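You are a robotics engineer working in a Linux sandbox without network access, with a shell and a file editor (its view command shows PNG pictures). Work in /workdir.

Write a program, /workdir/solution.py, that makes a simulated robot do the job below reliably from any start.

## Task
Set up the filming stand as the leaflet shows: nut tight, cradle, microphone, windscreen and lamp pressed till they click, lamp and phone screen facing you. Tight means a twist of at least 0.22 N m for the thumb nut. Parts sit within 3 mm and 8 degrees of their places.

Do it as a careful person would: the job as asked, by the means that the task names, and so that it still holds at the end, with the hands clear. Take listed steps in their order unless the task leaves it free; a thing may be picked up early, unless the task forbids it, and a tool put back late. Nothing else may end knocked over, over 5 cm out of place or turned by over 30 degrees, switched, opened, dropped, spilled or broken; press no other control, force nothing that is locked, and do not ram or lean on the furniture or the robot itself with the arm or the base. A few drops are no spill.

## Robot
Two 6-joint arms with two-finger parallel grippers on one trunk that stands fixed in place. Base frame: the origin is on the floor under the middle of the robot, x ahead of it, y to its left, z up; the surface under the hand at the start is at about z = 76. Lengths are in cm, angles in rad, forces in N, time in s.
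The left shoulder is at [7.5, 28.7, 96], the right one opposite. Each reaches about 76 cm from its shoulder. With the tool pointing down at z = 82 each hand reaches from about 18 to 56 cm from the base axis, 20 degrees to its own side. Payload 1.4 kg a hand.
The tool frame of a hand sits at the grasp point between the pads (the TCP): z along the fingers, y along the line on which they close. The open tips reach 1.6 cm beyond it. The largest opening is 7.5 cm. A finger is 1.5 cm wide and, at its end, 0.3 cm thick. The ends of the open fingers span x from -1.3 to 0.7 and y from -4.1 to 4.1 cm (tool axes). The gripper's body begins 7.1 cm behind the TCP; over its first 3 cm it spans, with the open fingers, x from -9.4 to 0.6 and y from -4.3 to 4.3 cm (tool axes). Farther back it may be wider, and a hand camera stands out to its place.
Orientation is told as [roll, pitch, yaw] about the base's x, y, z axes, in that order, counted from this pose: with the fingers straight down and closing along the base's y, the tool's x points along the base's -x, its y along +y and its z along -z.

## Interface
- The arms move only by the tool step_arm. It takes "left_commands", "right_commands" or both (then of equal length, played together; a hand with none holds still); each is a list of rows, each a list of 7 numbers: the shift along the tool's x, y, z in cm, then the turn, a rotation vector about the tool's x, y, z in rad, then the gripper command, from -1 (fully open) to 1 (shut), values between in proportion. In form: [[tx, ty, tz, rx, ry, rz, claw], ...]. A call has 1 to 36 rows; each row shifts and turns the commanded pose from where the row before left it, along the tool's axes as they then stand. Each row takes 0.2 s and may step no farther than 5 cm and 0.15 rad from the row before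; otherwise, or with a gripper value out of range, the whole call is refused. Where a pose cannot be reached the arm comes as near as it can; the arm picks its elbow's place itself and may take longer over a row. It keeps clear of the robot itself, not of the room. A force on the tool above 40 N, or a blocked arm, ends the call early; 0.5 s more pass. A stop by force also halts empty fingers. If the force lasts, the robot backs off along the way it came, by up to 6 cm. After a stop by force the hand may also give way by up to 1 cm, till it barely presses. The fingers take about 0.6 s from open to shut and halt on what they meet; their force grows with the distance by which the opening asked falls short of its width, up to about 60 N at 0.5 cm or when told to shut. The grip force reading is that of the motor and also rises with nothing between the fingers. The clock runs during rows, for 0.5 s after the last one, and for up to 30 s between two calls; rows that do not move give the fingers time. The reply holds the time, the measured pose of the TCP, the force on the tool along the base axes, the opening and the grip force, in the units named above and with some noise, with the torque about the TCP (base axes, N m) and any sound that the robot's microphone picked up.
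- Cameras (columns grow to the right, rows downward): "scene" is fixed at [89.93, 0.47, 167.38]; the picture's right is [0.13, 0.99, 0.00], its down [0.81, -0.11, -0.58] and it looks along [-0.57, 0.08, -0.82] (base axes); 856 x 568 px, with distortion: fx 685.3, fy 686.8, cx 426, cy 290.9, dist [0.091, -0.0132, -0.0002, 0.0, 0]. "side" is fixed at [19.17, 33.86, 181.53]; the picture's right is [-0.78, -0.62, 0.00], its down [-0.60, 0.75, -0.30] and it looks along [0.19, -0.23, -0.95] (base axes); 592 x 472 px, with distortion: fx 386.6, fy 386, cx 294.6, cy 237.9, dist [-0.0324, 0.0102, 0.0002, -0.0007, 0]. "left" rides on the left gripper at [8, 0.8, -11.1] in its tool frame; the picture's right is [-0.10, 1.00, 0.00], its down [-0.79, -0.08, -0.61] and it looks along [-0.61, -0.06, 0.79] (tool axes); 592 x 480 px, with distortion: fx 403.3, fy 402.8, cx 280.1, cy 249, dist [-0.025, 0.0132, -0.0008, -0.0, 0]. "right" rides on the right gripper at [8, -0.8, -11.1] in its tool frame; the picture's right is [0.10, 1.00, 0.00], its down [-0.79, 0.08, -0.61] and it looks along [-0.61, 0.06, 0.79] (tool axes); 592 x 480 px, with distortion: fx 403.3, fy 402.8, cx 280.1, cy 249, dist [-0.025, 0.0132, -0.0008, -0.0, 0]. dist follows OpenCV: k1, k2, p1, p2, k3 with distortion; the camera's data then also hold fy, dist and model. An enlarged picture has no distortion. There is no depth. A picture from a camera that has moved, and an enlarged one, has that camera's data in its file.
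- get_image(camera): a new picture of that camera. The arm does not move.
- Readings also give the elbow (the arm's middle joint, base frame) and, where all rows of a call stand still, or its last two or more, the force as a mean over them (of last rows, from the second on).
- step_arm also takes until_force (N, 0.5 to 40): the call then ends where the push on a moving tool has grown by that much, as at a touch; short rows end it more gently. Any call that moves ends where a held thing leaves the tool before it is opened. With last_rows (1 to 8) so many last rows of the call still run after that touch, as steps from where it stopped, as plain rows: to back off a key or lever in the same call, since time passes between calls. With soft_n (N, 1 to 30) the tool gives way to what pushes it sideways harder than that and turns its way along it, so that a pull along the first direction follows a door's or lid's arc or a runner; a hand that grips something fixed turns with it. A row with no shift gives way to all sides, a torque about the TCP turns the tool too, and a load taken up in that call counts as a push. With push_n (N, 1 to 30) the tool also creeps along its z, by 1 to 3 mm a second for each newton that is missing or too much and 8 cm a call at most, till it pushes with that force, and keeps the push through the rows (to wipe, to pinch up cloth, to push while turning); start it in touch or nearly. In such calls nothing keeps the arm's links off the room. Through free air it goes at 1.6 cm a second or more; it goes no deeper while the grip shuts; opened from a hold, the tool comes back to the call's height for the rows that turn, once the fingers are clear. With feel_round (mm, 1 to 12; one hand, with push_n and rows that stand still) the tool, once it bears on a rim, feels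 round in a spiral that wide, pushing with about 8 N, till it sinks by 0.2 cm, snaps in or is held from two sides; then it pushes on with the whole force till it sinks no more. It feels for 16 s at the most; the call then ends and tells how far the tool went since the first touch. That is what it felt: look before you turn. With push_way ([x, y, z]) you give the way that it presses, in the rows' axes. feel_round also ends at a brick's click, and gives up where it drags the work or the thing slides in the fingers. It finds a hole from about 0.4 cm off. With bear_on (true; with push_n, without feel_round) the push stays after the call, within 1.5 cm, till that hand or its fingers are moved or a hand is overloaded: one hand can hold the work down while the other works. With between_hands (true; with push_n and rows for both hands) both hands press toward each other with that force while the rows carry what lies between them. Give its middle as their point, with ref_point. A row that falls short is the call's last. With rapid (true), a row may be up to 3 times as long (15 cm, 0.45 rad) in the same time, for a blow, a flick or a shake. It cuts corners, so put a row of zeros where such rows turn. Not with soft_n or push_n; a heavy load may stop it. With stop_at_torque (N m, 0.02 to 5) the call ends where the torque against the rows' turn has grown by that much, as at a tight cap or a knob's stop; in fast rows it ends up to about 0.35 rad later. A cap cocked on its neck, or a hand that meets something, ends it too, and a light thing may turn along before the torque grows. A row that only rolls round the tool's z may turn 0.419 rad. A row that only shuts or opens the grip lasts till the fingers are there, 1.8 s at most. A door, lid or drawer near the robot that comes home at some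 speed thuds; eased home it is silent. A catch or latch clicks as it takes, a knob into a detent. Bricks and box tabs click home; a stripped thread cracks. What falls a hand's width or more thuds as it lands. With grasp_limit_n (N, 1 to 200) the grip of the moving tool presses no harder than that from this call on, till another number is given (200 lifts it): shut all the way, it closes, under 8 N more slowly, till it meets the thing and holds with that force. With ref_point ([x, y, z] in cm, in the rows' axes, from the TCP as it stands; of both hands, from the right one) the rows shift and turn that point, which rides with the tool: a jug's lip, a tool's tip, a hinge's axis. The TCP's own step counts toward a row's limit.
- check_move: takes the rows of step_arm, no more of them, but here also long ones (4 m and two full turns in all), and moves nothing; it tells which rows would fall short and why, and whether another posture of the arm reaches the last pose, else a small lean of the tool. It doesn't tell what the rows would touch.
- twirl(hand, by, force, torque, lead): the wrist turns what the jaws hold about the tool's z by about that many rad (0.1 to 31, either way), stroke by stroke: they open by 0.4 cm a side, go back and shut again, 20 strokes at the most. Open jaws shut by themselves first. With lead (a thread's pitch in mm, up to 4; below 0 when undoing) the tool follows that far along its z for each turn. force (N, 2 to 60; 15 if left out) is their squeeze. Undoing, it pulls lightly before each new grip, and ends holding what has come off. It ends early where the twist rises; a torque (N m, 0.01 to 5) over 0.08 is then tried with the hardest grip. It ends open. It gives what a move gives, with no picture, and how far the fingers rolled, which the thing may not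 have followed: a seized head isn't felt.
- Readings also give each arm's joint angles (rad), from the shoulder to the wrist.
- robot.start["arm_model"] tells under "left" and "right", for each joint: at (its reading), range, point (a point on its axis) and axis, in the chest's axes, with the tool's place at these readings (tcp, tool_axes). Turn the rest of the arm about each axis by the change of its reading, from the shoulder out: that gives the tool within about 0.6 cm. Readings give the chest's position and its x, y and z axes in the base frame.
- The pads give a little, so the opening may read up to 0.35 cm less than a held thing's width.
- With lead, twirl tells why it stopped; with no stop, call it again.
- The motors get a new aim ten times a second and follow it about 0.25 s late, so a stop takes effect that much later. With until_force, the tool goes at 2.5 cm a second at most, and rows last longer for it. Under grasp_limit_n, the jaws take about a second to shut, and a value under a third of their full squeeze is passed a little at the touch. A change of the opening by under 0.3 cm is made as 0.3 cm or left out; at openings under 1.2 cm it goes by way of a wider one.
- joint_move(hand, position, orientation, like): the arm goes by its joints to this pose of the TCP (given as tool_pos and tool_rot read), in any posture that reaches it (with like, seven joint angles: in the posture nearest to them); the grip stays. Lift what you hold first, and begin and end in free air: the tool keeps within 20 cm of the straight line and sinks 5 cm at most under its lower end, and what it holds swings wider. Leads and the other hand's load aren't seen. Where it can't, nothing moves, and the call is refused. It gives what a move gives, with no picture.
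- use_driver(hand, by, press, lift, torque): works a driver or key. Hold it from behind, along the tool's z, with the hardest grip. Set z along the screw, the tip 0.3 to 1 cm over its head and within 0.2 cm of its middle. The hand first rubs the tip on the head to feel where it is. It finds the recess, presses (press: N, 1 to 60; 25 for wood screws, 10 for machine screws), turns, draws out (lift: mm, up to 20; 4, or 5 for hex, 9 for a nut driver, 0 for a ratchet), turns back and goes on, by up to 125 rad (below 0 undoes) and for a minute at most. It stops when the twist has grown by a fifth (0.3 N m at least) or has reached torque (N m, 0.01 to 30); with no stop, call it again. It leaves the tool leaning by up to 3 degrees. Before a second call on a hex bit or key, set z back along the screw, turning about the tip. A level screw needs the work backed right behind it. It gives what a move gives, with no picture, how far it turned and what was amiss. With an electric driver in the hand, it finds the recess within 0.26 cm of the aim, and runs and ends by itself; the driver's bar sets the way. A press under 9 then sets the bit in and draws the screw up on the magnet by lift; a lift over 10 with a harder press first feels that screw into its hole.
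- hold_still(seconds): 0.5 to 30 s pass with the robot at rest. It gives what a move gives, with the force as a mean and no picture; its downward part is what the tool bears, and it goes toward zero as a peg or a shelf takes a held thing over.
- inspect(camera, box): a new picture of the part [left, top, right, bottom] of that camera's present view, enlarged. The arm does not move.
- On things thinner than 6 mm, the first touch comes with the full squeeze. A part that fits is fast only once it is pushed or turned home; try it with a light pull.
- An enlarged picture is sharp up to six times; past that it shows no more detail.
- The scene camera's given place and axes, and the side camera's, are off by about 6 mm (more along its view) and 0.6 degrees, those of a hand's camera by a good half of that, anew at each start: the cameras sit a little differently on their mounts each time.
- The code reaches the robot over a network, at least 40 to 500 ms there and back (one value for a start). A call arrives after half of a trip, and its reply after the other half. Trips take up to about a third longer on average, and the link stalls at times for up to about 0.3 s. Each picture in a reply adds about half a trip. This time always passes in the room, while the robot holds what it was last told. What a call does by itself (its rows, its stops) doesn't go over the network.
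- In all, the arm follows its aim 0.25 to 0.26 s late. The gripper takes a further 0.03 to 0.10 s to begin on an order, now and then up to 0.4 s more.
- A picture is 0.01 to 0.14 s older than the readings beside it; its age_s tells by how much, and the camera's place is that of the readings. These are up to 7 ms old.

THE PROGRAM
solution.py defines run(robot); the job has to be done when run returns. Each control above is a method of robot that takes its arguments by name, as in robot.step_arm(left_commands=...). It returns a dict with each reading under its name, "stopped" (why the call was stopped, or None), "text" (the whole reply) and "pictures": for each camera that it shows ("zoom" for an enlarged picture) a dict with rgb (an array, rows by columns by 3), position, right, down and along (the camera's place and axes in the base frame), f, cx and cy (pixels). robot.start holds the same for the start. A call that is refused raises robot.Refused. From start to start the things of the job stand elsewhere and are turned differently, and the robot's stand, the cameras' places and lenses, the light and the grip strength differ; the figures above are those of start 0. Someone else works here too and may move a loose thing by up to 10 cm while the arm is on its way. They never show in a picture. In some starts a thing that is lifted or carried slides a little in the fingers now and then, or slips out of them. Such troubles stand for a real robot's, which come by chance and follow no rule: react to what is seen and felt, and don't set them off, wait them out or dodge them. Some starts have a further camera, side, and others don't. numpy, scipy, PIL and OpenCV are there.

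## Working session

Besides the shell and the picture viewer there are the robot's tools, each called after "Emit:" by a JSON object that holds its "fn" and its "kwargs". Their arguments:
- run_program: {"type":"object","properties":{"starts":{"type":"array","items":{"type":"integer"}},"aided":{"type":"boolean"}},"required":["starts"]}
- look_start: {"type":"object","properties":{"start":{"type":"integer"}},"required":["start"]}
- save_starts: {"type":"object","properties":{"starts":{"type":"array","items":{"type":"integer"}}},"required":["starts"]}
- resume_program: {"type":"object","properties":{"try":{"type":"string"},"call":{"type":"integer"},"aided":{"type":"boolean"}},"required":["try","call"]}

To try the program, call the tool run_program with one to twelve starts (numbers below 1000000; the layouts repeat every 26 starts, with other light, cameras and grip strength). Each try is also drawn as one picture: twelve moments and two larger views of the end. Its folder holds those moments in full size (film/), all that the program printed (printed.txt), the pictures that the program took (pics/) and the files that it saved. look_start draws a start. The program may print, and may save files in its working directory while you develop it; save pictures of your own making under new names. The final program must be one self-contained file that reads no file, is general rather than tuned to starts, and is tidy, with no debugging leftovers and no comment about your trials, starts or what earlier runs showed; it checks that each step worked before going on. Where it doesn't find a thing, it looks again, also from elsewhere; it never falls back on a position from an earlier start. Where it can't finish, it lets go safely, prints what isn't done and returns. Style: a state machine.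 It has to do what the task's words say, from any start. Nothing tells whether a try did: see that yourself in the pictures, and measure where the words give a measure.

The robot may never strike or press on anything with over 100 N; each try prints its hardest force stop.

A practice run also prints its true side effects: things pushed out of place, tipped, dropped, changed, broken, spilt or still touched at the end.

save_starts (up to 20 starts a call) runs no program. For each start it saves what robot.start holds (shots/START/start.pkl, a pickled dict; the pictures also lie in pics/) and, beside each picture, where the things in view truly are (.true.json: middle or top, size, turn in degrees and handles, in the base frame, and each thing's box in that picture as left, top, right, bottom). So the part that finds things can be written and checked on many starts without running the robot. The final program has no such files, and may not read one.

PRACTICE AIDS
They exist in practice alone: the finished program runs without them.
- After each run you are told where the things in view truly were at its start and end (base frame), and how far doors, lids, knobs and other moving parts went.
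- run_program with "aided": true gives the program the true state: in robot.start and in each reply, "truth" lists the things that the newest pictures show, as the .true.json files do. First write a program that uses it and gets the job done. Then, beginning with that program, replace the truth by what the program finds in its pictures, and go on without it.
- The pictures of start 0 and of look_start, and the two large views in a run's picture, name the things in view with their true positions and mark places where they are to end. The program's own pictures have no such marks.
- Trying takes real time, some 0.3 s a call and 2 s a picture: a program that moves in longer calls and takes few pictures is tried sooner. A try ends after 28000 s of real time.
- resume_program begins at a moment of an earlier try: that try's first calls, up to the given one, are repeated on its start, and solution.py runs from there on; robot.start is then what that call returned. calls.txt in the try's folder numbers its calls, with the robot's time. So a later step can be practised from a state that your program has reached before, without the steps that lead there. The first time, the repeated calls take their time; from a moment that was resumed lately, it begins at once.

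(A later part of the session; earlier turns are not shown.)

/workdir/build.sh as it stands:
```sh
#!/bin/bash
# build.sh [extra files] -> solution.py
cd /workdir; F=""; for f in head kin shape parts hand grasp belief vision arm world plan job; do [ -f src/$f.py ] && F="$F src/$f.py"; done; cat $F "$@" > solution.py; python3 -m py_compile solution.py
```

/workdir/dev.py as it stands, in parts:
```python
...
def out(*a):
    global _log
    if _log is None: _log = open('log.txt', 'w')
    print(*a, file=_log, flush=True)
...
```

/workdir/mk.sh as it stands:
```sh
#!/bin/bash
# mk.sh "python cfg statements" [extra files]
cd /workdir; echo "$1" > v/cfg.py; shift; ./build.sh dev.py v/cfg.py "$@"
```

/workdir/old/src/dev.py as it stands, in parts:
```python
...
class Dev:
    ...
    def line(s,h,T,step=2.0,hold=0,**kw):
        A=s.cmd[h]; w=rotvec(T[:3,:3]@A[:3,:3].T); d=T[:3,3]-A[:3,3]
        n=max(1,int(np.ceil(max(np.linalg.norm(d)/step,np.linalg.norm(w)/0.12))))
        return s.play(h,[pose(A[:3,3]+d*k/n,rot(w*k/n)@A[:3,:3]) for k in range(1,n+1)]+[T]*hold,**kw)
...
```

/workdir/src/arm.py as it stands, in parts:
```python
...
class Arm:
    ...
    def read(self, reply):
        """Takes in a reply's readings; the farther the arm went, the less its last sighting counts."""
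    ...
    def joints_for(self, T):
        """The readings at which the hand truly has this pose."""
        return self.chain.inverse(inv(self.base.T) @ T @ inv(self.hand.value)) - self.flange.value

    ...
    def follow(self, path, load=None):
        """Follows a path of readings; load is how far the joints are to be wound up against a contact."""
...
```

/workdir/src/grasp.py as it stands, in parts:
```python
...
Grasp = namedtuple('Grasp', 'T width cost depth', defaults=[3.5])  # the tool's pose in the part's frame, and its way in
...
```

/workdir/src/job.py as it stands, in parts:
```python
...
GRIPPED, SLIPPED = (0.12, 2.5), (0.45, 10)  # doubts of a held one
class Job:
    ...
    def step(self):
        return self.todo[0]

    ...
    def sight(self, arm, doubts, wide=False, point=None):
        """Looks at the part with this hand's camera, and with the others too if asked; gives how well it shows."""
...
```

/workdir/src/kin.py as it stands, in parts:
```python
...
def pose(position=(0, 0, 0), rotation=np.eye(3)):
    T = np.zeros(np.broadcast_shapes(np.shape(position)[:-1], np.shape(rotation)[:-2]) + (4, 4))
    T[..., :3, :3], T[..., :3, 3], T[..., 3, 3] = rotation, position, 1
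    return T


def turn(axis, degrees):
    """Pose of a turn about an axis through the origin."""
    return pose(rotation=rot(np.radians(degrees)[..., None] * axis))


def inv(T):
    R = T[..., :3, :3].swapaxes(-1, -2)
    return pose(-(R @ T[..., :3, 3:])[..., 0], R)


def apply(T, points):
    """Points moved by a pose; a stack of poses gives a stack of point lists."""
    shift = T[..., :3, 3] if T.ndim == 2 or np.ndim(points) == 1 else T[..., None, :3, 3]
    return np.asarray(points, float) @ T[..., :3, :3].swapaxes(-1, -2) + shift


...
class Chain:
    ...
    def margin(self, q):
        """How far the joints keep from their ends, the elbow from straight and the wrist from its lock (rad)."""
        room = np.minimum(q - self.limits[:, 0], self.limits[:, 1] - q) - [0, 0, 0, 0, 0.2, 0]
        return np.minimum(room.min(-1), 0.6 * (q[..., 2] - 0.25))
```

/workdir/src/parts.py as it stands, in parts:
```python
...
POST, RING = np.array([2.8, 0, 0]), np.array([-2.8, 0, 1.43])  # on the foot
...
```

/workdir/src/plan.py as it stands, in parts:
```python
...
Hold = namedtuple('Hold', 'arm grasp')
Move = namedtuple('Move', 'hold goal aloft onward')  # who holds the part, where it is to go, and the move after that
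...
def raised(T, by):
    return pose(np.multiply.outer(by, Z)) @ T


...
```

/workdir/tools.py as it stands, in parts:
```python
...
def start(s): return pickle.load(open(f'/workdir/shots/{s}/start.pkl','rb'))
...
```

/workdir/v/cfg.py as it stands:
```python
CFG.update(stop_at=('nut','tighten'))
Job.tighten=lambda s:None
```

```bash
cd /workdir && cat src/plan.py dev.py
```

```text
# ---------------------------------------------------------------- planning

Hold = namedtuple('Hold', 'arm grasp')
Move = namedtuple('Move', 'hold goal aloft onward')  # who holds the part, where it is to go, and the move after that
LIFT, PLAY = 3.0, 1.4  # how high a part is raised from its place; how much wider than the part the fingers open
NEVER = 1000.0


def backed(T, by):
    return T @ pose(-np.multiply.outer(by, Z))


def raised(T, by):
    return pose(np.multiply.outer(by, Z)) @ T


def clearance(bodies, obstacles, most):
    """The least gap, beyond their margins, between moving bodies and obstacles (each a shape, poses and a margin)."""
    gaps = np.full(len(bodies[0][1]), float(most))
    for other, place, spare in obstacles:
        back = inv(place)
        for shape, poses, margin in bodies:
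            gaps = np.minimum(gaps, other.gap(shape, back @ poses, most + margin + spare) - margin - spare)
    return gaps


def tight_cost(gap, least, ample):
    return NEVER if gap < least else 2 * max(1 - gap / ample, 0) ** 2


def reach_costs(holds, poses, rise):
    """How near its limits the arm comes with each hold (rows) at each pose of the part (columns)."""
    costs = np.zeros((len(holds), len(poses)), np.float32)
    for k, (arm, grasp) in enumerate(holds):
        tool = poses @ grasp.T
        q = arm.joints_for(np.array([tool, backed(tool, grasp.depth), raised(tool, rise)]))
        margin = (arm.chain.margin(q) + [[0], [0.04], [0.02]]).min(0)
        costs[k] = np.where((margin > 0.07) & (np.ptp(q, axis=0).max(-1) < 0.9), 0.25 / np.maximum(margin, 0.07), NEVER)
    return costs


def contact_cost(world, hold, thing, T, rise, play=PLAY):
    """How tight it is to hold a part at a pose, to raise it from there, and to come and go with open fingers."""
    (arm, grasp), obstacles = hold, world.obstacles([thing])
    poses = np.concatenate([backed(T @ grasp.T, grasp.depth * np.array([0, 0.5, 1])), raised(T @ grasp.T, rise * np.array([0.5, 1]))])
    palm, *bodies = arm.placed(arm.joints_for(poses), np.minimum(grasp.width + play * np.array([1, 1, 1, 0, 0]), OPEN))
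    return (tight_cost(clearance(bodies[:2], obstacles, 0.4).min(), 0.1, 0.4)
            + tight_cost(clearance([palm] + bodies[2:], obstacles, 1.2).min(), 0.05, 1.2))


def handover_cost(world, thing, giver, taker, T):
    """How tight it is for one hand to take a part from the other at a pose."""
    gaps = []
    for (arm, grasp), (other, grip) in ((giver, taker), (taker, giver)):
        poses = backed(T @ grasp.T, grasp.depth * np.array([0, 0.5, 1]))
        bodies = arm.placed(arm.joints_for(poses), min(grasp.width + PLAY, OPEN))
        gaps.append(clearance(bodies, other.obstacles(other.joints_for(T @ grip.T), grip.width), 2.0).min())
        if gaps[-1] < 0.3:
            return NEVER
        gaps.append(clearance(bodies + [(thing.shape, np.array([T] * 3), 0.0)], world.obstacles([thing]), 4.0).min() - 2)
        gaps.append(clearance(bodies[3:], [(thing.shape, T, 0.0)], 2.0).min())
    return tight_cost(min(gaps), 0.3, 2.0)


def crowding(holds):
    """For each pair of holds on a part in the air, how much the hands are in each other's way."""
    balls = np.array([[0, 0, 0.8, 1.0], [-1.5, 0, -2.5, 2.4], [-4, 0, -8, 6.0], [8, 0, -12, 2.2], [-4.4, 0, -17, 5]])
    middles = apply(np.array([hold.grasp.T for hold in holds]), balls[:, :3])
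    gaps = np.min([length(middles[:, None, a] - middles[None, :, b]) - balls[a, 3] - balls[b, 3]
                   for a, b in itertools.product(range(len(balls)), repeat=2)], 0)
    sides = np.array([hold.arm.sign for hold in holds])
    return np.where((gaps > 0.8) & (sides[:, None] != sides), 2 + 2 / np.maximum(gaps, 0.8), NEVER)


def usable_grasps(thing, arm):
    """The grasps of a part with which the hand itself keeps off it, each with the way that the fingers go in."""
    usable, part, depths = [], [(thing.shape, np.eye(4), 0.0)], np.arange(2.5, 8.1, 0.5)
    for grasp in GRASPS[thing.name]():
        poses = backed(grasp.T, np.array([0, 2.0]))
        fingers = [(f.shape, poses @ pose(Y * s * (grasp.width / 2 + 0.6)), 0.0) for f, s in zip(arm.fingers, (1, -1))]
        if clearance(fingers + [(arm.hand.shape, poses, 0.5)], part, 0.5).min() > 0.15:
            poses = backed(grasp.T, depths)
            gaps = clearance([(arm.fingers[0].shape, poses @ pose(Y * y), 0.0) for y in (0, -0.3)], part, 1.5)
            usable.append(grasp._replace(depth=depths[np.argmax((gaps > 1.2) | (depths > 7.9))]))
    return usable


def resting_places(world, thing):
    """Free places on the board at which a part can be set down."""
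    if thing.name not in RESTS:
        return np.zeros((0, 4, 4))
    spots = world.board.T @ pose(np.mgrid[-11:9.1:4, -34:34.1:4, 0:1].reshape(3, -1).T)
    taken = np.vstack([apply(other.T, other.shape.cloud) for other in world.known() if other is not thing])
    free = cKDTree(taken[taken[:, 2] > world.board.position[2] + 0.5, :2]).query(spots[:, :2, 3])[0]
    on_foot = (np.abs(apply(inv(world.things['foot'].T), spots[:, :3, 3])[:, :2]) < [6, 10]).all(1)
    spots = spots[(free > thing.shape.half.max() + 2) & ~on_foot]
    spots = spots[np.argsort(np.abs(spots[:, 1, 3]))[:20]]
    return (spots[:, None] @ turn(Z, np.arange(0, 360, 30 if LOOSE[thing.name][0] > 1 else 360)) @ RESTS[thing.name]).reshape(-1, 4, 4)


def meeting_places(thing):
    """Poses in the air before the robot at which a part can change hands."""
    middles = np.random.default_rng(0).uniform([30, -10, 92], [46, 10, 108], (600, 3))
    return pose(middles, Rotation.random(600, random_state=0).as_matrix()) @ pose(-thing.shape.middle)


class Route:
    """The cheapest chain of holds from where a part is to one of its seats.

    Reach is tabled for all holds at once; clearance is costly, so it is added only along the chain that is ahead."""

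    def __init__(self, world, step, grasps, seats, shunned):
        self.world, self.thing, self.seats, self.rise = world, world.things[step.part], seats, step.entry + 1.5
        self.holds = [Hold(arm, grasp) for arm in world.arms.values() for grasp in grasps]
        self.holder = world.holder(self.thing)
        if self.holder:
            held = inv(self.thing.value)
            like = min(grasps, key=lambda g: length(g.T[:3, 3] - held[:3, 3]) + angle_between(g.T, held) / 20)
            self.holds.append(Hold(self.holder, like._replace(T=held)))
            self.first = np.r_[np.full(len(self.holds) - 1, NEVER), 0]
        else:
            self.first = reach_costs(self.holds, self.thing.T[None], LIFT)[:, 0]
        self.own = np.array([grasp.cost + 1.5 * sum(arm is other and angle_between(grasp.T, T) < 20 for other, T in shunned)
                             for arm, grasp in self.holds])
        self.last = reach_costs(self.holds, seats, self.rise)
        for k, (arm, grasp) in enumerate(self.holds):
            if step.fasten == 'press':
                self.last[k] += 0.1 * length((seats @ grasp.T @ [-4.4, 0, -24, 1] - seats[:, :, 3])[:, :2])
        self.passing, self.checked, self.chosen = None, set(), {}

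    def table_passages(self):
        rests, meetings = resting_places(self.world, self.thing), meeting_places(self.thing)
        self.stations, self.crowding = np.concatenate([rests, meetings]), crowding(self.holds)
        self.aloft = np.arange(len(self.stations)) >= len(rests)
        self.through = np.c_[reach_costs(self.holds, rests, LIFT), reach_costs(self.holds, meetings, 0.0)]
        on_board, in_air = ([(part + row).min(1, initial=NEVER) for row in part] for part in np.hsplit(self.through, [len(rests)]))
        self.passing = 4 + np.minimum(on_board, in_air + self.crowding)

    def check(self, table, index, cost):
        """Adds a test's result to a table's entry, once; tells whether it was there already."""
        if (id(table), index) in self.checked:
            return True
        self.checked.add((id(table), index))
        table[index] += cost()
        return False

    def passage(self, i, j):
        """Chooses where the part passes from one hold to the next; gives what that costs beyond the table's figure."""
        costs = lambda: self.through[i] + self.through[j] + self.aloft * self.crowding[i, j]
        best = NEVER
        for m in np.argsort(costs())[:8]:
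            if costs()[m] < best - 0.5:
                extra = handover_cost(self.world, self.thing, self.holds[i], self.holds[j], self.stations[m]) if self.aloft[m] else 0
                for k in () if self.aloft[m] else (i, j):
                    self.check(self.through, (k, m), lambda: contact_cost(self.world, self.holds[k], self.thing, self.stations[m], LIFT))
                if costs()[m] + extra < best:
                    best, self.chosen[i, j] = costs()[m] + extra, m
        return max(4 + best - self.passing[i, j], 0)

    def cheapest(self):
        """The cheapest chain by the tables as they stand, and its cost."""
        value = end = self.own + self.last.min(1)
        choices = []
        for _ in range(0 if self.passing is None else 2):
            onward = self.own[:, None] + self.passing + value
            choices.insert(0, np.where(end <= onward.min(1), -1, onward.argmin(1)))
            value = np.minimum(end, onward.min(1))
        chain = [int(np.argmin(self.first + value))]
        for choice in choices:
            if choice[chain[-1]] < 0:
                break
            chain.append(int(choice[chain[-1]]))
        return chain, (self.first + value).min()

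    def solve(self):
        world, thing, holds = self.world, self.thing, self.holds
        while True:
            chain, cost = self.cheapest()
            a, z, pairs = chain[0], chain[-1], list(zip(chain, chain[1:]))
            seat = int(self.last[z].argmin())
            if self.passing is None and cost > 11:
                self.table_passages()
            elif cost >= NEVER:
                raise Setback(f'no hold takes the {thing.name} to its place')
            elif (self.check(self.first, a, lambda: 0 if self.holder else contact_cost(world, holds[a], thing, thing.T, LIFT))
                  and self.check(self.last, (z, seat), lambda: contact_cost(world, holds[z], thing, self.seats[seat], self.rise, 0.8))
                  and all(self.check(self.passing, pair, lambda: self.passage(*pair)) for pair in pairs)):
                move = Move(holds[z], self.seats[seat], False, None)
                for i, j in pairs[::-1]:
                    move = Move(holds[i], self.stations[self.chosen[i, j]], self.aloft[self.chosen[i, j]], move)
                return move


def free_way(world, arm, goal):
    """Joint angles to pass through on a free way to a goal, with what the hand holds."""
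    held = [thing for thing in world.known() if thing.parent is arm.hand]
    other = world.other(arm)
    obstacles = world.obstacles(held) + other.obstacles(other.q, other.width)

    def gaps(q):
        bodies = arm.placed(q, arm.width)
        load = [(thing.shape, bodies[0][1] @ thing.value, 0.0) for thing in held]
        return np.minimum(clearance(bodies + load, obstacles, 2.3), clearance(load, bodies[3:5], 2.3) if load else 2.3)

    def free(a, b):
        q = np.linspace(a, b, 3 + int(arm.sweep(b - a) / 2.5))
        needed = np.minimum((allowed + 0.15 * arm.sweep(q[:, None] - ends)).min(1), 2.0)
        return all((gaps(q[k::3]) >= needed[k::3]).all() for k in (1, 0, 2))

    ends = np.array([arm.q, goal])
    allowed = gaps(ends) - 0.25
    if free(*ends):
        return [goal]
    rng, trees = np.random.default_rng(0), ([[ends[0]]], [[ends[1]]])
    for k in range(500):
        grown, opposite = trees[k % 2], trees[1 - k % 2]
        branch = grown[rng.integers(len(grown))]
        toward = branch[-1] + rng.uniform(0, 0.4) * rng.integers(2) * (opposite[0][0] - branch[-1])
        via = arm.joints_for(pose(rng.normal([-4, 0, 6], [6, 6, 5]) * rng.uniform(0.3, 1.3)) @ arm.pose_at(toward))
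        via = np.clip(via + rng.normal(0, 0.002 * min(k, 150), 6), *(arm.chain.limits + [0.12, -0.12]).T)
        if arm.chain.margin(via) < 0.05 or not free(branch[-1], via):
            continue
        grown.append(branch + [via])
        for rest in sorted(opposite, key=lambda b: arm.sweep(b[-1] - via))[:2]:
            if free(via, rest[-1]):
                path = (grown[-1] + rest[::-1])[::1 if k % 2 == 0 else -1]
                for i in range(len(path) - 2, 0, -1):
                    if free(path[i - 1], path[i + 1]):
                        del path[i]
                return path[1:]
    raise Setback(f'the {arm.side} arm has no free way')


# ================================================================ development only
import os, pickle, time, traceback, sys, glob
np.set_printoptions(precision=2, suppress=True, linewidth=200)
CFG = dict(stop_at=None, resume=None, state=None, overlays=True)
_t0 = time.time(); _log = None
def out(*a):
    global _log
    if _log is None: _log = open('log.txt', 'w')
    print(*a, file=_log, flush=True)
class Spy:
    def __init__(s, robot): s.r = robot; s.start = robot.start; s.Refused = robot.Refused; s.n = 0; s.last = robot.start; s.hist = []
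    def __getattr__(s, k):
        f = getattr(s.r, k)
        def call(**kw):
            r = f(**kw); s.n += 1
            if 'clock' in r: s.last = r
            if k in ('inspect', 'get_image'):
                p = dict(next(iter(r['pictures'].values()))); p['rgb'] = cv2.imencode('.png', p['rgb'])[1]; os.makedirs('raw', exist_ok=True); pickle.dump(p, open(f'raw/{s.n}.pkl', 'wb'))
            for l in r['text'].split('\n') if k not in ('inspect', 'get_image') else ():
                if l.split(':')[0] not in r and l.strip() or l.startswith('stopped') or 'sound' in l: out('   >>', s.n, l[:300])
            return r
        return call
def overlay(view, bodies, others, flip):
    im = (255 * (np.clip(view.rgb, 0, 255) / 255) ** 0.7).astype(np.uint8)[:, :, ::-1].copy()
    for b in bodies:
        o = Outline(view, b, others, 5.0)
        if len(o) < 2: continue
        o.place().candidates(4); g, t = o.misfit(1.8)
        for p, tt in zip(o.uv, t):
            u, v = np.round(p).astype(int); im[v:v + 2, u:u + 2] = (0, 255, 0) if tt > .35 else (255, 0, 255)
    return cv2.rotate(im, cv2.ROTATE_180) if flip else im
def rel(A, B):
    E = inv(A) @ B; return f"{(E[:3,3]*10).round(1)}mm {np.degrees(rotvec(E[:3,:3])).round(1)}"
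def hl(T):
    z = T[:3, 2]; return f"{T[:3,3].round(1)} h{np.degrees(np.arctan2(z[1],z[0])):.0f} l{np.degrees(np.arccos(np.clip(-z[2],-1,1))):.0f}"
def snapshot(job):
    W = job.world; F = W.belief.frames
    return dict(values=W.belief.values(), parents=[F.index(f.parent) if f.parent else None for f in F], cov=W.belief.covariance,
                missing=[t.name for t in W.missing], todo=[s.part for s in job.todo], done=[s.part for s in job.done],
                arms={h: {k: v for k, v in vars(a).items() if isinstance(v, (np.ndarray, float, int))} | dict(q=a.q) for h, a in W.arms.items()},
                extra={k: v for k, v in vars(job).items() if isinstance(v, (np.ndarray, float, int, bool, str))})
def restore(job, S):
    W = job.world; F = W.belief.frames
    for f, p in zip(F, S['parents']): f.parent = None if p is None else F[p]
    for h, a in W.arms.items():
        d = dict(S['arms'][h]); a.flange.reading = d.pop('q'); vars(a).update(d)
    W.belief.set(S['values']); W.belief.covariance = S['cov']; W.missing = {W.things[n] for n in S['missing']}
    by = {s.part: s for s in STEPS}; job.todo = [by[n] for n in S['todo']]; job.done = [by[n] for n in S['done']]; vars(job).update(S['extra'])
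def patch(cls, name, after):
    f = getattr(cls, name)
    def g(self, *a, **k):
        r = f(self, *a, **k); after(self, r, *a, **k); return r
    setattr(cls, name, g)
def _learn(W, fit, views, bodies, *a, **k):
    views[0].q = fit.quality
def _measure(W, q, thing, views, *a, **k):
    n = W.robot.n; J = W.job
    s = f"  {n} see {thing.name} {q:.2f} [" + ' '.join(f"{v.camera.name}:{getattr(v,'q',0):.2f}" for v in views) + ']'
    h = W.holder(thing)
    if h: s += f" inhand {rel(J.last_held,thing.value) if getattr(J,'last_held',None) is not None else ''}"; J.last_held = thing.value
    else: J.last_held = None
    if J.move and J.todo:
        base = W.things[J.step.on]; S = J.seats(); S = S[np.argmin(angle_between(S, thing.T))]
        if length(thing.position - S[:3, 3]) < 9 and (h or thing.parent is not W.board):
            s += f" toseat {rel(S,thing.T)} sd {(W.belief.spread(thing,base,thing.position)*10).round(2)}"
        elif not h: s += f" togrip {rel(thing.T@J.move.hold.grasp.T,J.move.hold.arm.hand.T)}"
    out(s)
    if CFG['overlays']: dump(W, views, n)
def dump(W, views, n):
    os.makedirs('ov', exist_ok=True)
    for v in views:
        fingers = W.arms[v.camera.name].fingers if v.camera.name in HANDS else []
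        cv2.imwrite(f'ov/{n:04d}_{v.camera.name}.jpg', overlay(v, W.known() + fingers, W.solids(), v.camera.name in HANDS), [1, 88])
def _settle(arm, ok, T, point=None, **k):
    local = np.zeros(3) if point is None else apply(inv(arm._from), point)
    out(f"  {arm.robot.n} settle {bool(ok)} in {arm.robot.n-arm._n0} err {((apply(arm.hand.T,local)-apply(T,local))*10).round(1)} {angle_between(T,arm.hand.T):.1f}deg margin {arm.chain.margin(arm.q):.2f}")
_s = Arm.settle
def _settle0(arm, *a, **k):
    arm._n0, arm._from = arm.robot.n, arm.hand.T; return _s(arm, *a, **k)
Arm.settle = _settle0
patch(World, 'learn', _learn); patch(World, 'measure', _measure); patch(Arm, 'settle', _settle)
patch(Arm, 'grip', lambda a, r, w, f=None: out(f"  {a.robot.n} grip {a.side} {w:.1f} {f} -> {a.width} {a.robot.last[a.side+'_grasp_force']}") if f else None)
def _found(W, found, things, views):
    out('  find', np.array([getattr(v, 'q', 0) for v in views]), *[f"{t.name[:3]} {s:.2f} {T[:2,3].round(1)}" for t, (s, T) in found.items()]); dump(W, views, W.robot.n)
patch(World, 'find', _found)
def _route(R, m):
    s, T = '  route', R.thing.T
    while m:
        s += f" {m.hold.arm.side[0].upper()}{m.hold.grasp.width:.1f}{m.hold.grasp.T[:3,3].round(1)} {hl(T@m.hold.grasp.T)} > {hl(m.goal@m.hold.grasp.T)}{' ^' if m.aloft else ' _' if m.onward else ''}"; T = m.goal; m = m.onward
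    out(s, f'cost {R.cheapest()[1]:.1f}')
patch(Route, 'solve', _route)
_sight = Job.sight
def _sight0(job, arm, *a, **k):
    os.makedirs('sights', exist_ok=True); n = job.world.robot.n; S = snapshot(job); r = _sight(job, arm, *a, **k)
    pickle.dump((S, n, arm.side, a, k), open(f'sights/{job.world.robot.n}.pkl', 'wb')); return r
Job.sight = _sight0
class Halt(BaseException): pass
def traced(name):
    f = getattr(Job, name)
    def g(job):
        spy = job.world.robot; part = job.todo[0].part if job.todo else '-'
        out(f"== {spy.n} {part} {name} clock {spy.last['clock']:.0f} real {time.time()-_t0:.0f} cpu {time.process_time():.0f}")
        os.makedirs('ck', exist_ok=True); pickle.dump(snapshot(job), open(f'ck/{spy.n}.pkl', 'wb'))
        if CFG['stop_at'] == (part, name): raise Halt
        try: return f(job)
        except Setback as e: out('  !! SETBACK', e); raise
    setattr(Job, name, g)
def run(robot):
    for name in 'survey plan search pick set_down hand_over seat press tighten release check recover finish give_up clear_way mend'.split():
        if hasattr(Job, name): traced(name)
    spy = Spy(robot)
    try:
        if CFG['resume']:
            folder, n = CFG['resume']; spy.start = pickle.load(open(f'{folder}/start.pkl', 'rb')); spy.n = n
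        pickle.dump(spy.start, open('start.pkl', 'wb'))
        job = Job(spy); job.world.job = job
        if CFG['resume']:
            restore(job, pickle.load(open(f'{folder}/ck/{n}.pkl', 'rb')))
            if 'clock' not in spy.last: spy.last = dict(clock=0)
            if CFG['state'] not in (None, 'plan') and CFG.get('replan', True): job.plan()
        if 'experiment' in globals(): experiment(job, spy)
        else: job.run(getattr(job, CFG['state'] or ('plan' if CFG['resume'] else 'survey')))
    except Halt: out('halted')
    except Exception: out(traceback.format_exc())
    out(f"== {spy.n} end clock {spy.last['clock']:.0f} real {time.time()-_t0:.0f} cpu {time.process_time():.0f}")
```

```bash
cd /workdir && cat src/vision.py
```

```text
# ---------------------------------------------------------------- seeing

EDGE_NOISE = 1.2  # pixels
MODEL_FLAWS = np.array([0.025] * 3 + [0.004] * 3)  # cm and rad


def camera_pose(picture):
    u, _, vt = np.linalg.svd(np.c_[picture['right'], picture['down'], picture['along']])
    return pose(picture['position'], u @ vt)


class Lens:
    """The geometry of a picture from a camera frame."""

    def __init__(self, picture, camera):
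        self.camera, self.f, self.size = camera, float(picture['f']), np.array(np.shape(picture['rgb'])[1::-1])
        self.centre = np.array([picture['cx'], picture['cy']], float) - 0.5

    def project(self, points):
        p = apply(inv(self.camera.T), points)
        return self.centre + self.f * p[..., :2] / np.maximum(p[..., 2:], 0.5), p[..., 2]

    def shows(self, points, others=(), border=4):
        """Which points lie in the picture with none of the other things before them."""
        uv, depth = self.project(points)
        shown = (depth > 3) & (uv > border).all(-1) & (uv < self.size - 1 - border).all(-1)
        for other in others:
            seen, back = np.flatnonzero(shown), inv(other.T)
            shown[seen] = ~other.shape.hides(apply(back, self.camera.position), apply(back, points[seen]), other.blur)
        return shown


class View(Lens):
    """One picture, without distortion."""

    def __init__(self, picture, camera):
        super().__init__(picture, camera)
        rgb = np.asarray(picture['rgb'], np.uint8)
        if 'dist' in picture:
            lens = lambda fy: np.array([[self.f, 0, self.centre[0]], [0, fy, self.centre[1]], [0, 0, 1]])
            maps = cv2.initUndistortRectifyMap(lens(picture.get('fy', self.f)), np.array(picture['dist'], float), None,
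                                               lens(self.f), tuple(map(int, self.size)), cv2.CV_32FC1)
            rgb = cv2.remap(rgb, *maps, cv2.INTER_CUBIC, borderMode=cv2.BORDER_REPLICATE)
        self.rgb = cv2.GaussianBlur(rgb.astype(np.float32), (0, 0), 0.7)
        self.maps = {}

    def colours(self, uv):
        flat = np.asarray(uv, np.float32).reshape(-1, uv.shape[-2], 2)
        return cv2.remap(self.rgb, flat, None, cv2.INTER_LINEAR, borderMode=cv2.BORDER_REPLICATE).reshape(*uv.shape[:-1], 3)

    def response(self, kind, direction, slack):
        """How well each pixel shows an edge of this kind (0 any, 1 brighter, 2 redder) and direction."""
        key = (kind, direction, slack)
        if key in self.maps:
            return self.maps[key]
        if 'slopes' not in self.maps:
            log = np.log(cv2.GaussianBlur(self.rgb, (0, 0), 0.7) + 14)
            channels = log.mean(2), (log[..., 0] - log[..., 1]) * 1.5
            self.maps['slopes'] = [[cv2.Sobel(c, cv2.CV_32F, *d) / 8 for d in ((1, 0), (0, 1))] for c in channels]
        if slack:
            step = max(1, slack // 2)
            wide = cv2.dilate(self.response(kind, direction, 0), np.ones((slack + 1 | 1,) * 2, np.uint8))
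            small = cv2.resize(wide, None, fx=1 / step, fy=1 / step, interpolation=cv2.INTER_AREA)
            result = cv2.GaussianBlur(small, (0, 0), 0.5 * slack / step)
        elif kind:
            gx, gy = self.maps['slopes'][kind - 1]
            angle = direction * math.pi / 8
            along = np.maximum(gx * math.cos(angle) + gy * math.sin(angle), 0)
            power = gx * gx + gy * gy + 1e-8
            aligned = along * along / power
            result = aligned * aligned * aligned * power / (power + (0.035 if kind == 1 else 0.05) ** 2)
        else:
            result = np.maximum.reduce([self.response(k, d % 16, 0) for k in (1, 2) for d in (direction, direction + 8)])
        self.maps[key] = result
        return result


class Outline:
    """The points of a thing's edges that a view should show."""

    def __init__(self, view, body, others=(), spacing=7.0, border=4):
        self.view, self.body, shape = view, body, body.shape
        eye = apply(inv(body.T), view.camera.position)
        facing = np.einsum('nkc,nc->nk', shape.normals, unit(eye - shape.ends.mean(1)))
        front = facing > 0
        contour = front[:, 0] != front[:, 1]
        keep = np.flatnonzero(contour | (shape.drawn & (facing.min(1) > 0.1)))
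        ends = apply(inv(view.camera.T) @ body.T, shape.ends[keep])
        depth = np.maximum(ends[..., 2].mean(1), 8)
        spans = view.f * length(np.cross(ends[:, 1] - ends[:, 0], unit(ends.mean(1)))) / depth + 1e-9
        total = np.r_[0, np.cumsum(spans)]
        marks = np.arange(spacing / 2, total[-1], spacing)
        k = np.searchsorted(total, marks) - 1
        a, b = shape.ends[keep[k], 0], shape.ends[keep[k], 1]
        points = a + (b - a) * ((marks - total[k]) / spans[k])[:, None]
        seen = np.flatnonzero(view.shows(apply(body.T, points), [o for o in others if o is not body], border))
        seen = seen[~shape.hides(eye, points[seen])]
        edge = keep[k[seen]]
        self.points, self.tangents = points[seen], unit(b - a)[seen]
        contrast = (TONES[shape.tones[edge]] * (front[edge] * [1, -1])[..., None]).sum(1)
        self.kind = np.where(contrast[:, 1] != 0, 2, np.where(contrast[:, 0] != 0, 1, 0))
        self.sign = np.where(np.where(self.kind == 2, contrast[:, 1], contrast[:, 0]) < 0, -1.0, 1.0)
        self.weight = np.where(contour[edge] | (self.kind > 0), 1.0, 0.4)

    def __len__(self):
        return len(self.points)

    def place(self):
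        """Pixels, edge normals (toward the brighter or redder side) and pixel motion for a twist of the thing."""
        world = apply(self.body.T, self.points)
        self.uv, depth = self.view.project(world)
        axes = self.view.camera.T[:3, :3].T
        slope = (self.uv - self.view.centre)[..., None] * axes[2]
        motion = (self.view.f * axes[:2] - slope) / np.maximum(depth, 0.5)[:, None, None]
        self.motion = np.concatenate([motion, -motion @ skew(world)], 2)
        along = unit(np.einsum('nij,nj->ni', motion, self.tangents @ self.body.T[:3, :3].T))
        self.normal = np.c_[along[:, 1], -along[:, 0]] * self.sign[:, None]
        return self

    def candidates(self, reach):
        """The strongest edges across each point: their pixels and strengths."""
        across = np.arange(-reach - 2, reach + 3.0)
        along = np.array([-2.0, 0, 2])[:, None, None, None] * np.c_[-self.normal[:, 1], self.normal[:, 0]][:, None]
        colour = self.view.colours(self.uv[:, None] + across[:, None] * self.normal[:, None] + along).mean(0)
        step, level = colour[:, 2:] - colour[:, :-2], (colour[:, 2:] + colour[:, :-2]) / 2
        size, change = length(step), step / (level + 14)
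        agrees = np.where(self.kind[:, None] == 2, change[..., 0] - change[..., 1], change.sum(2)) > 0
        contrast = length(change)[:, 1:-1]
        before, here, after = size[:, :-2], size[:, 1:-1], size[:, 2:]
        strength = contrast ** 2 / (contrast ** 2 + 0.11 ** 2) * ((here >= before) & (here > after) & (here > 3.5))
        strength *= np.where(agrees[:, 1:-1] | (self.kind[:, None] == 0), 1.0, np.where(self.kind == 1, 0.4, 0.1)[:, None])
        offset = across[2:-2] + 0.5 * (before - after) / np.minimum(before - 2 * here + after, -1e-6) * (strength > 0)
        best = np.argsort(-strength, 1)[:, :4]
        self.strengths = np.take_along_axis(strength, best, 1)
        self.found = self.uv[:, None] + np.take_along_axis(offset, best, 1)[..., None] * self.normal[:, None]
        return self

    def misfit(self, tolerance):
        """Distance to the likeliest edge (pixels), and how far it is to be trusted."""
        gaps = ((self.found - self.uv[:, None]) * self.normal[:, None]).sum(2)
        trust = self.strengths / (1 + (gaps / tolerance) ** 2) ** 2
        rows, best = np.arange(len(gaps)), trust.argmax(1)
        return gaps[rows, best], trust[rows, best]


class Fit:
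    """Changes the belief, within its doubts, till the things' edges lie on those in the views."""

    def __init__(self, belief, views, bodies, others=()):
        self.belief, self.home, self.others = belief, belief.values(), others
        self.pairs = [(v, b) for v in views for b in bodies if len(Outline(v, b, others, 9.0, -15)) > 2]
        doubts, ways = np.linalg.eigh(belief.covariance)
        root = ways * np.sqrt(np.maximum(doubts, 0))
        twists = [(b.jacobian() - v.camera.jacobian()) @ root for v, b in self.pairs]
        _, sizes, ways = np.linalg.svd(np.vstack([np.zeros((1, len(root))), *twists]), full_matrices=False)
        ways = ways[:max(1, (sizes > 1e-6).sum())].T
        self.root, self.twists = root @ ways, {pair: t @ ways for pair, t in zip(self.pairs, twists)}
        self.state = np.zeros(ways.shape[1])
        self.quality, self.shares, self.evidence = 0.0, {}, {}

    def set(self, state):
        self.state = state
        self.belief.set(self.home, self.root @ state)

    def outlines(self, spacing, border=4):
        made = (Outline(view, body, self.others, spacing, border) for view, body in self.pairs)
        return [o.place() for o in made if len(o) > 1]

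    def guesses(self, count):
        """Likely states from a random search that narrows step by step."""
        rng, parts, outlines = np.random.default_rng(0), [], self.outlines(7.0, -15)
        for o in outlines:
            pick = np.flatnonzero(rng.random(len(o)) < max(320 / sum(map(len, outlines)), 25 / len(o)))
            direction = np.round(np.arctan2(o.normal[:, 1], o.normal[:, 0]) * 8 / math.pi).astype(int)
            group = o.kind * 16 + direction % np.where(o.kind, 16, 8)
            parts.append((o.view, o.uv[pick], o.motion[pick] @ self.twists[o.view, o.body], group[pick], o.weight[pick]))
        if not parts:
            return []
        rows = np.vstack([part[2].reshape(-1, len(self.state)) for part in parts])
        spread, ways = np.linalg.eigh(rows.T @ rows / len(rows))
        spread = np.sqrt(np.maximum(spread, 1e-9))
        if spread.max() < 1.5:
            return []
        spread, ways = spread[spread > 0.8], ways[:, spread > 0.8]
        states = np.vstack([0 * spread, 1.2 * rng.standard_normal((2500, len(spread)))])
        for slack in [s for s in (24, 14, 8, 4, 2) if s < max(0.7 * spread.max(), 5)]:
            scores = np.zeros(len(states))
            for view, uv, jacobian, groups, weight in parts:
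                moved = (uv[..., None] + jacobian @ ways @ states.T + 0.5) / max(1, slack // 2)
                for g in np.unique(groups):
                    image, k = view.response(g // 16, g % 16, slack), groups == g
                    u, v = moved[k, 0].astype(int), moved[k, 1].astype(int)
                    inside = (u >= 0) & (v >= 0) & (u < image.shape[1]) & (v < image.shape[0])
                    scores += weight[k] @ np.where(inside, image[v * inside, u * inside], 0.2)
            scores = scores / sum(part[4].sum() for part in parts) - 0.006 * (states ** 2).sum(1)
            order = np.argsort(-scores)[:400]
            pixels, free, kept = states[order] * spread, np.ones(len(order), bool), []
            while free.any() and len(kept) < 24:
                kept.append(np.argmax(free))
                free &= length(pixels - pixels[kept[-1]]) > max(0.5 * slack, 2.5)
            best = states[order[kept]]
            jitter = rng.standard_normal((60, *best.shape)) * np.minimum(0.4 * slack / spread, 0.6)
            states = np.vstack([best, *(best + jitter * rng.uniform(0.3, 1.2, (60, 1, 1)))])
        return list(best[:count] @ ways.T)

    def refine(self, tolerances, spacing):
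        """Robust least squares from the present state; gives the share of the edges that is borne out."""
        self.quality, self.shares = 0.0, {}
        for tolerance in tolerances:
            outlines = [o.candidates(int(2 * tolerance + 2)) for o in self.outlines(spacing)]
            for _ in range(3):
                information, pull, self.evidence = np.eye(len(self.state)), -self.state, {}
                for o in outlines:
                    (gaps, trust), twists = o.misfit(tolerance), self.twists[o.view, o.body]
                    rows = np.einsum('ni,nij->nj', o.normal, o.motion)
                    weighted = rows.T * trust * o.weight * spacing / 7 / (EDGE_NOISE * tolerance) ** 2
                    self.evidence[o] = weighted @ rows
                    information, pull = information + twists.T @ self.evidence[o] @ twists, pull + twists.T @ weighted @ gaps
                self.set(self.state + np.linalg.solve(information, pull))
                outlines = [o.place() for o in outlines]
        for o in outlines:
            self.shares[o.body] = self.shares.get(o.body, 0) + np.array([o.misfit(1.8)[1] @ o.weight, o.weight.sum()])
        got, of = sum(self.shares.values(), np.zeros(2))
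        self.quality = got / (of + 4)
        return self.quality

    def solve(self, count=3):
        """Searches, refines the best guesses and keeps the one that the views bear out best."""
        results = []
        for guess in [self.state, *self.guesses(count)]:
            self.set(guess)
            results.append((self.refine((3.5, 2.0, 1.3), 12.0) - 0.003 * self.state @ self.state, self.state))
        self.set(max(results, key=lambda r: r[0])[1])
        self.refine((1.6, 1.0), 6.0)
        return self

    def share(self, body):
        got, of = self.shares.get(body, (0, 0))
        return got / (of + 4)

    def keep(self):
        """Lessens the belief's doubts by what the views told; no view of a thing is trusted beyond its model."""
        information = np.eye(len(self.state))
        for o, evidence in self.evidence.items():
            flaws, twists = adjoint(pose(apply(o.body.T, o.points.mean(0)))) * MODEL_FLAWS, self.twists[o.view, o.body]
            information += twists.T @ np.linalg.solve(np.eye(6) + evidence @ flaws @ flaws.T, evidence) @ twists
        self.belief.covariance -= self.root @ (np.eye(len(self.state)) - np.linalg.inv(information)) @ self.root.T

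    def drop(self):
        self.belief.set(self.home)
```

```bash
cd /workdir; ls runs/015_start1 runs/015_start1/ck; tail -32 runs/015_start1/log.txt; cat tools.py | head -60
```

```text
runs/015_start1:
calls.txt
ck
film
film.png
log.txt
ov
pics
printed.txt
raw
sights
solution.py
start.pkl

runs/015_start1/ck:
0.pkl
106.pkl
112.pkl
128.pkl
162.pkl
21.pkl
6.pkl
60.pkl
66.pkl
84.pkl
  101 settle False in 6 err [ 0.2 -0.4 -0.5] 0.9deg margin 0.37
  102 see bar 0.86 [left:0.71] inhand [0.  0.1 0. ]mm [-0.1  0.1  0.1] toseat [ 0.  -0.5 56.4]mm [-0.9  0.2  0.1] sd [0.38 0.4  0.39]
  106 see bar 0.83 [left:0.72 right:0.77 scene:0.67] inhand [ 0. -0.  0.]mm [ 0.1 -0.3 -0. ] toseat [-0.1  0.5  0.1]mm [-0.5 -0.1 -0. ] sd [0.2  0.28 0.21]
== 106 bar release clock 139 real 169 cpu 19
  112 see bar 0.77 [left:0.70 right:0.70 scene:0.63 side:0.59] toseat [0.3 0.5 3.1]mm [13.9  1.1  0.2] sd [0.18 0.21 0.22]
== 112 nut plan clock 143 real 176 cpu 20
  route R3.5[-0.6  0.2  2. ] [ 43.7 -19.   78.5] h-16 l34 > [49.5  4.7 87.5] h45 l34 cost 1.1
== 112 nut pick clock 143 real 176 cpu 20
  117 see nut 0.84 [right:0.70] togrip [ -7.7   1.  -71.1]mm [ 0.2  0.7 -0.3]
  119 settle True in 2 err [ 0.2 -0.3 -0.3] 0.2deg margin 0.88
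  120 see nut 0.86 [right:0.70] togrip [  0.9   1.6 -28. ]mm [-0.3 -0.3 -0.5]
  123 settle False in 3 err [-1.6 -1.  -1.6] 0.4deg margin 0.91
  124 see nut 0.85 [right:0.71] togrip [ 1.8 -0.6  0.6]mm [0.2 0.3 0.3]
  125 settle True in 1 err [-0.3  0.1 -0.8] 0.5deg margin 0.91
  126 grip right 0.0 20 -> 3.42 16.2
  128 see nut 0.87 [right:0.72] inhand 
== 128 nut plan clock 175 real 203 cpu 22
  route R3.5[-0.6  0.2  2. ] [ 43.5 -19.1  81.3] h-17 l33 > [49.5  4.7 87.5] h45 l34 cost 0.7
== 128 nut seat clock 175 real 203 cpu 22
  131 see nut 0.83 [right:0.76 scene:0.66] inhand [-0.3  0.1  0.2]mm [ 0.  -0.2 -0.8] toseat [-2.7 -0.8 51.8]mm [-0.   0.8 -1.3] sd [0.29 0.38 0.3 ]
  137 settle False in 6 err [ 0.5 -2.1 -2.7] 0.4deg margin 0.49
  140 see nut 0.79 [right:0.77 left:0.73 scene:0.70] inhand [-0.1  0.   0.1]mm [-0.1 -0.  -1. ] toseat [-1.4  0.6 23.5]mm [ 0.   0.5 -1. ] sd [0.24 0.29 0.24]
  143 settle True in 3 err [-0.4 -0.4  0.3] 0.4deg margin 0.49
  144 see nut 0.86 [right:0.76] inhand [-0.  0.  0.]mm [0. 0. 0.] toseat [-0.8  1.  26.3]mm [-0.3  0.2 -0.2] sd [0.36 0.4  0.36]
  150 settle False in 6 err [1.8 0.3 1.5] 1.0deg margin 0.49
  151 see nut 0.86 [right:0.77] inhand [ 0.1 -0.  -0. ]mm [ 0.1 -0.   0. ] toseat [ 1.1 -1.  27.8]mm [-0.7 -0.3 -0.4] sd [0.41 0.46 0.4 ]
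  157 settle False in 6 err [-1.1 -1.6 -1.5] 0.9deg margin 0.50
  158 see nut 0.86 [right:0.78] inhand [ 0.  0. -0.]mm [-0.  -0.   0.1] toseat [-2.3  0.6 24.9]mm [-0.2  0.3 -0.7] sd [0.43 0.47 0.4 ]
  162 see nut 0.78 [right:0.76 left:0.82 scene:0.71] inhand [-0.1  0.   0.1]mm [-0.2 -0.3  0.2] toseat [ 0.3 -0.1  1.2]mm [-0.3 -0.7  0. ] sd [0.24 0.28 0.23]
== 162 nut tighten clock 209 real 253 cpu 25
halted
== 162 end clock 209 real 253 cpu 25
import pickle,json,glob,os,sys,time
ORDER='head kin shape parts hand grasp belief vision arm world plan job'.split()
for _f in ORDER:
    if os.path.exists(f'/workdir/src/{_f}.py'): exec(compile(open(f'/workdir/src/{_f}.py').read(),f'src/{_f}.py','exec'))
np.set_printoptions(precision=2,suppress=True,linewidth=170)
def overlay(view,bodies,others=(),scale=1,flip=False,gamma=0.7):
    im=cv2.resize((255*(np.clip(view.rgb,0,255)/255)**gamma).astype(np.uint8)[:,:,::-1],None,fx=scale,fy=scale,interpolation=cv2.INTER_CUBIC).copy()
    for b in bodies:
        o=Outline(view,b,others or bodies,4.0)
        if len(o)<2: continue
        o.place().candidates(4); g,t=o.misfit(1.8)
        for p,tt in zip(o.uv,t):
            u,v=np.round((p+.5)*scale-.5).astype(int); im[v:v+2,u:u+2]=(0,255,0) if tt>.35 else (255,0,255)
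    return cv2.rotate(im,cv2.ROTATE_180) if flip else im
def sheet(ims,path,cols=3,labels=None):
    h=max(i.shape[0] for i in ims);w=max(i.shape[1] for i in ims)
    M=np.zeros(((len(ims)+cols-1)//cols*h,min(cols,len(ims))*w,3),np.uint8)
    for k,i in enumerate(ims):
        i=i.copy()
        if labels: cv2.putText(i,str(labels[k]),(3,14),cv2.FONT_HERSHEY_SIMPLEX,0.45,(0,255,255),1)
        M[k//cols*h:k//cols*h+i.shape[0],k%cols*w:k%cols*w+i.shape[1]]=i
    cv2.imwrite(path,M)
def truth(s):
    T={}
    for f in glob.glob(f'/workdir/shots/{s}/pics/*.true.json'):
        for t in json.load(open(f))['things']: T[t['name'].split()[-1]]=t
    return T
def start(s): return pickle.load(open(f'/workdir/shots/{s}/start.pkl','rb'))
def Tread(r,h): return pose(r[h+'_tool_pos'],Rotation.from_euler('xyz',r[h+'_tool_rot']).as_matrix()@TOOL_DOWN)
def true_poses(s):
    t=truth(s);b=np.array([*t['board']['centre'][:2],76.9]); xy=lambda n:pose([*t[n]['centre'][:2],76.9])
    B=dict(board=pose(b),foot=pose(b+[5,0,0]),bar=pose(b+[-12,1,1]),phone=pose(b+[7.5,-32,0])@turn(Z,90),lamp=pose(b+[7,30,1.2]),
      nut=xy('nut'),windscreen=xy('windscreen'),remote=xy('remote')@turn(Z,t['remote']['yaw']+90))
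    B['cradle']=xy('cradle')@pose([0,0,.8])@turn(Z,t['cradle']['yaw']-90)@turn(Y,90)@pose([0,0,-1.15])
    B['microphone']=xy('microphone')@pose([0,0,1.05])@turn(Z,t['microphone']['yaw'])@turn(Y,90)@pose([0,0,-2.65])
    return B
```

View /workdir/start0/pics/000_scene.png

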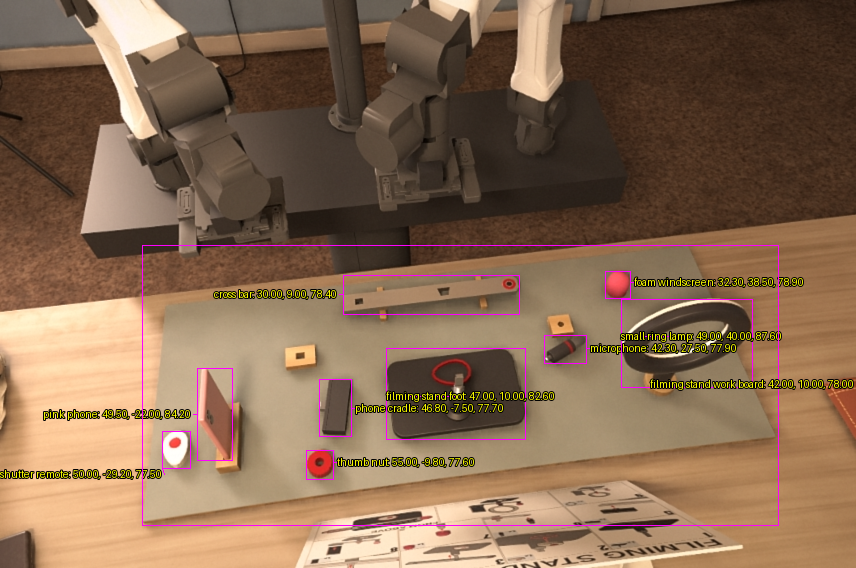

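```bash
cd /workdir && python3 - <<'E'
s=open('dev.py').read()
s=s.replace("""                if l.split(':')[0] not in r and l.strip() or l.startswith('stopped') or 'sound' in l: out('   >>', s.n, l[:300])""",
"""                if l.strip() and (l.split(':')[0] not in r or l.startswith('stopped') or len(l) > 110 or 'reach' in l): out('   >>', s.n, l[:400])""")
open('dev.py','w').write(s)
E
cat > exp.py <<'E'
def experiment(job, spy):
    W = job.world; arm = W.arms['right']; nut = W.things['nut']; foot = W.things['foot']
    job.move = Move(Hold(arm, Grasp(inv(nut.value), 3.46, 0)), foot.T @ job.step.seat, False, None)
    out(spy.start['clock'], arm.q, arm.chain.limits)
    def show(tag):
        r = spy.last
        job.sight(arm, [(0.05, 1.0), SLIPPED], wide=True, point=nut.position)
        out(tag, 'F', r['right_wrist_force'], 'M', r['right_ft_torque'], 'w', r['right_grip_width'], 'nut', apply(inv(foot.T), nut.position) - POST, 'foot', foot.position)
    for k in range(3):
        arm.follow(arm.line(raised(arm.hand.T, -0.4), 0.2))
        show(f'down {k}')
    out(spy.last['text'])
    axis = foot.T @ pose(POST)
    T0 = arm.hand.T
    for a in range(-120, 121, 10):
        q = arm.joints_for(axis @ turn(Z, a) @ inv(axis) @ T0)
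        out(a, q, round(float(arm.chain.margin(q)), 2))
    for k in range(2):
        T0 = arm.hand.T
        path = arm.joints_for(axis @ turn(Z, np.linspace(0, -30, 9)[1:]) @ inv(axis) @ T0)
        arm.follow(path)
        show(f'turn {k}')
E
./mk.sh "CFG.update(resume=('/workdir/runs/015_start1',162))" exp.py
```

```text
(no output)
```

Emit:
{"fn": "resume_program", "kwargs": {"try": "015_start1", "call": 162}}

```text
start 1: the program ran to its end; ended at 224 s after 20 calls; force stops 0; side effects: rig nut is still touched; picture: runs/016_start1/film.png
truly, at the start (base frame, cm): shutter remote middle [38.5, -27.2, 77.5], turned -168.0 degrees; cross bar middle [30.0, 4.0, 78.4], turned -90.0 degrees; pink phone middle [49.5, -27.0, 84.2], turned 0.0 degrees; thumb nut middle [44.1, -19.3, 77.6], turned 135.0 degrees; phone cradle middle [30.4, -26.4, 77.7], turned -86.0 degrees; microphone middle [45.0, 27.9, 77.9], turned 15.0 degrees; foam windscreen middle [31.0, 31.3, 78.9], turned -55.0 degrees; small ring lamp middle [49.0, 35.0, 87.6], turned -90.0 degrees; filming stand work board middle [42.0, 5.0, 78.0], turned -90.0 degrees; filming stand foot middle [47.0, 5.0, 82.6], turned -90.0 degrees
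truly, at the end (base frame, cm): shutter remote middle [44.2, 4.9, 78.9], turned -90.0 degrees; cross bar middle [49.9, 3.0, 83.2], turned -90.0 degrees; pink phone middle [49.5, -27.0, 84.2], turned 0.0 degrees; thumb nut middle [49.8, 5.0, 85.7], turned 138.0 degrees; phone cradle middle [30.4, -26.4, 77.7], turned -86.0 degrees; microphone middle [44.8, 28.5, 78.0], turned 105.0 degrees; foam windscreen middle [31.0, 31.3, 78.9], turned -55.0 degrees; small ring lamp middle [49.0, 35.0, 87.6], turned -90.0 degrees; filming stand foot middle [47.0, 5.0, 82.6], turned -90.0 degrees; filming stand work board middle [42.0, 5.0, 78.0], turned -90.0 degrees; leaflet middle [72.0, 5.0, 89.3], turned -90.0 degrees
```

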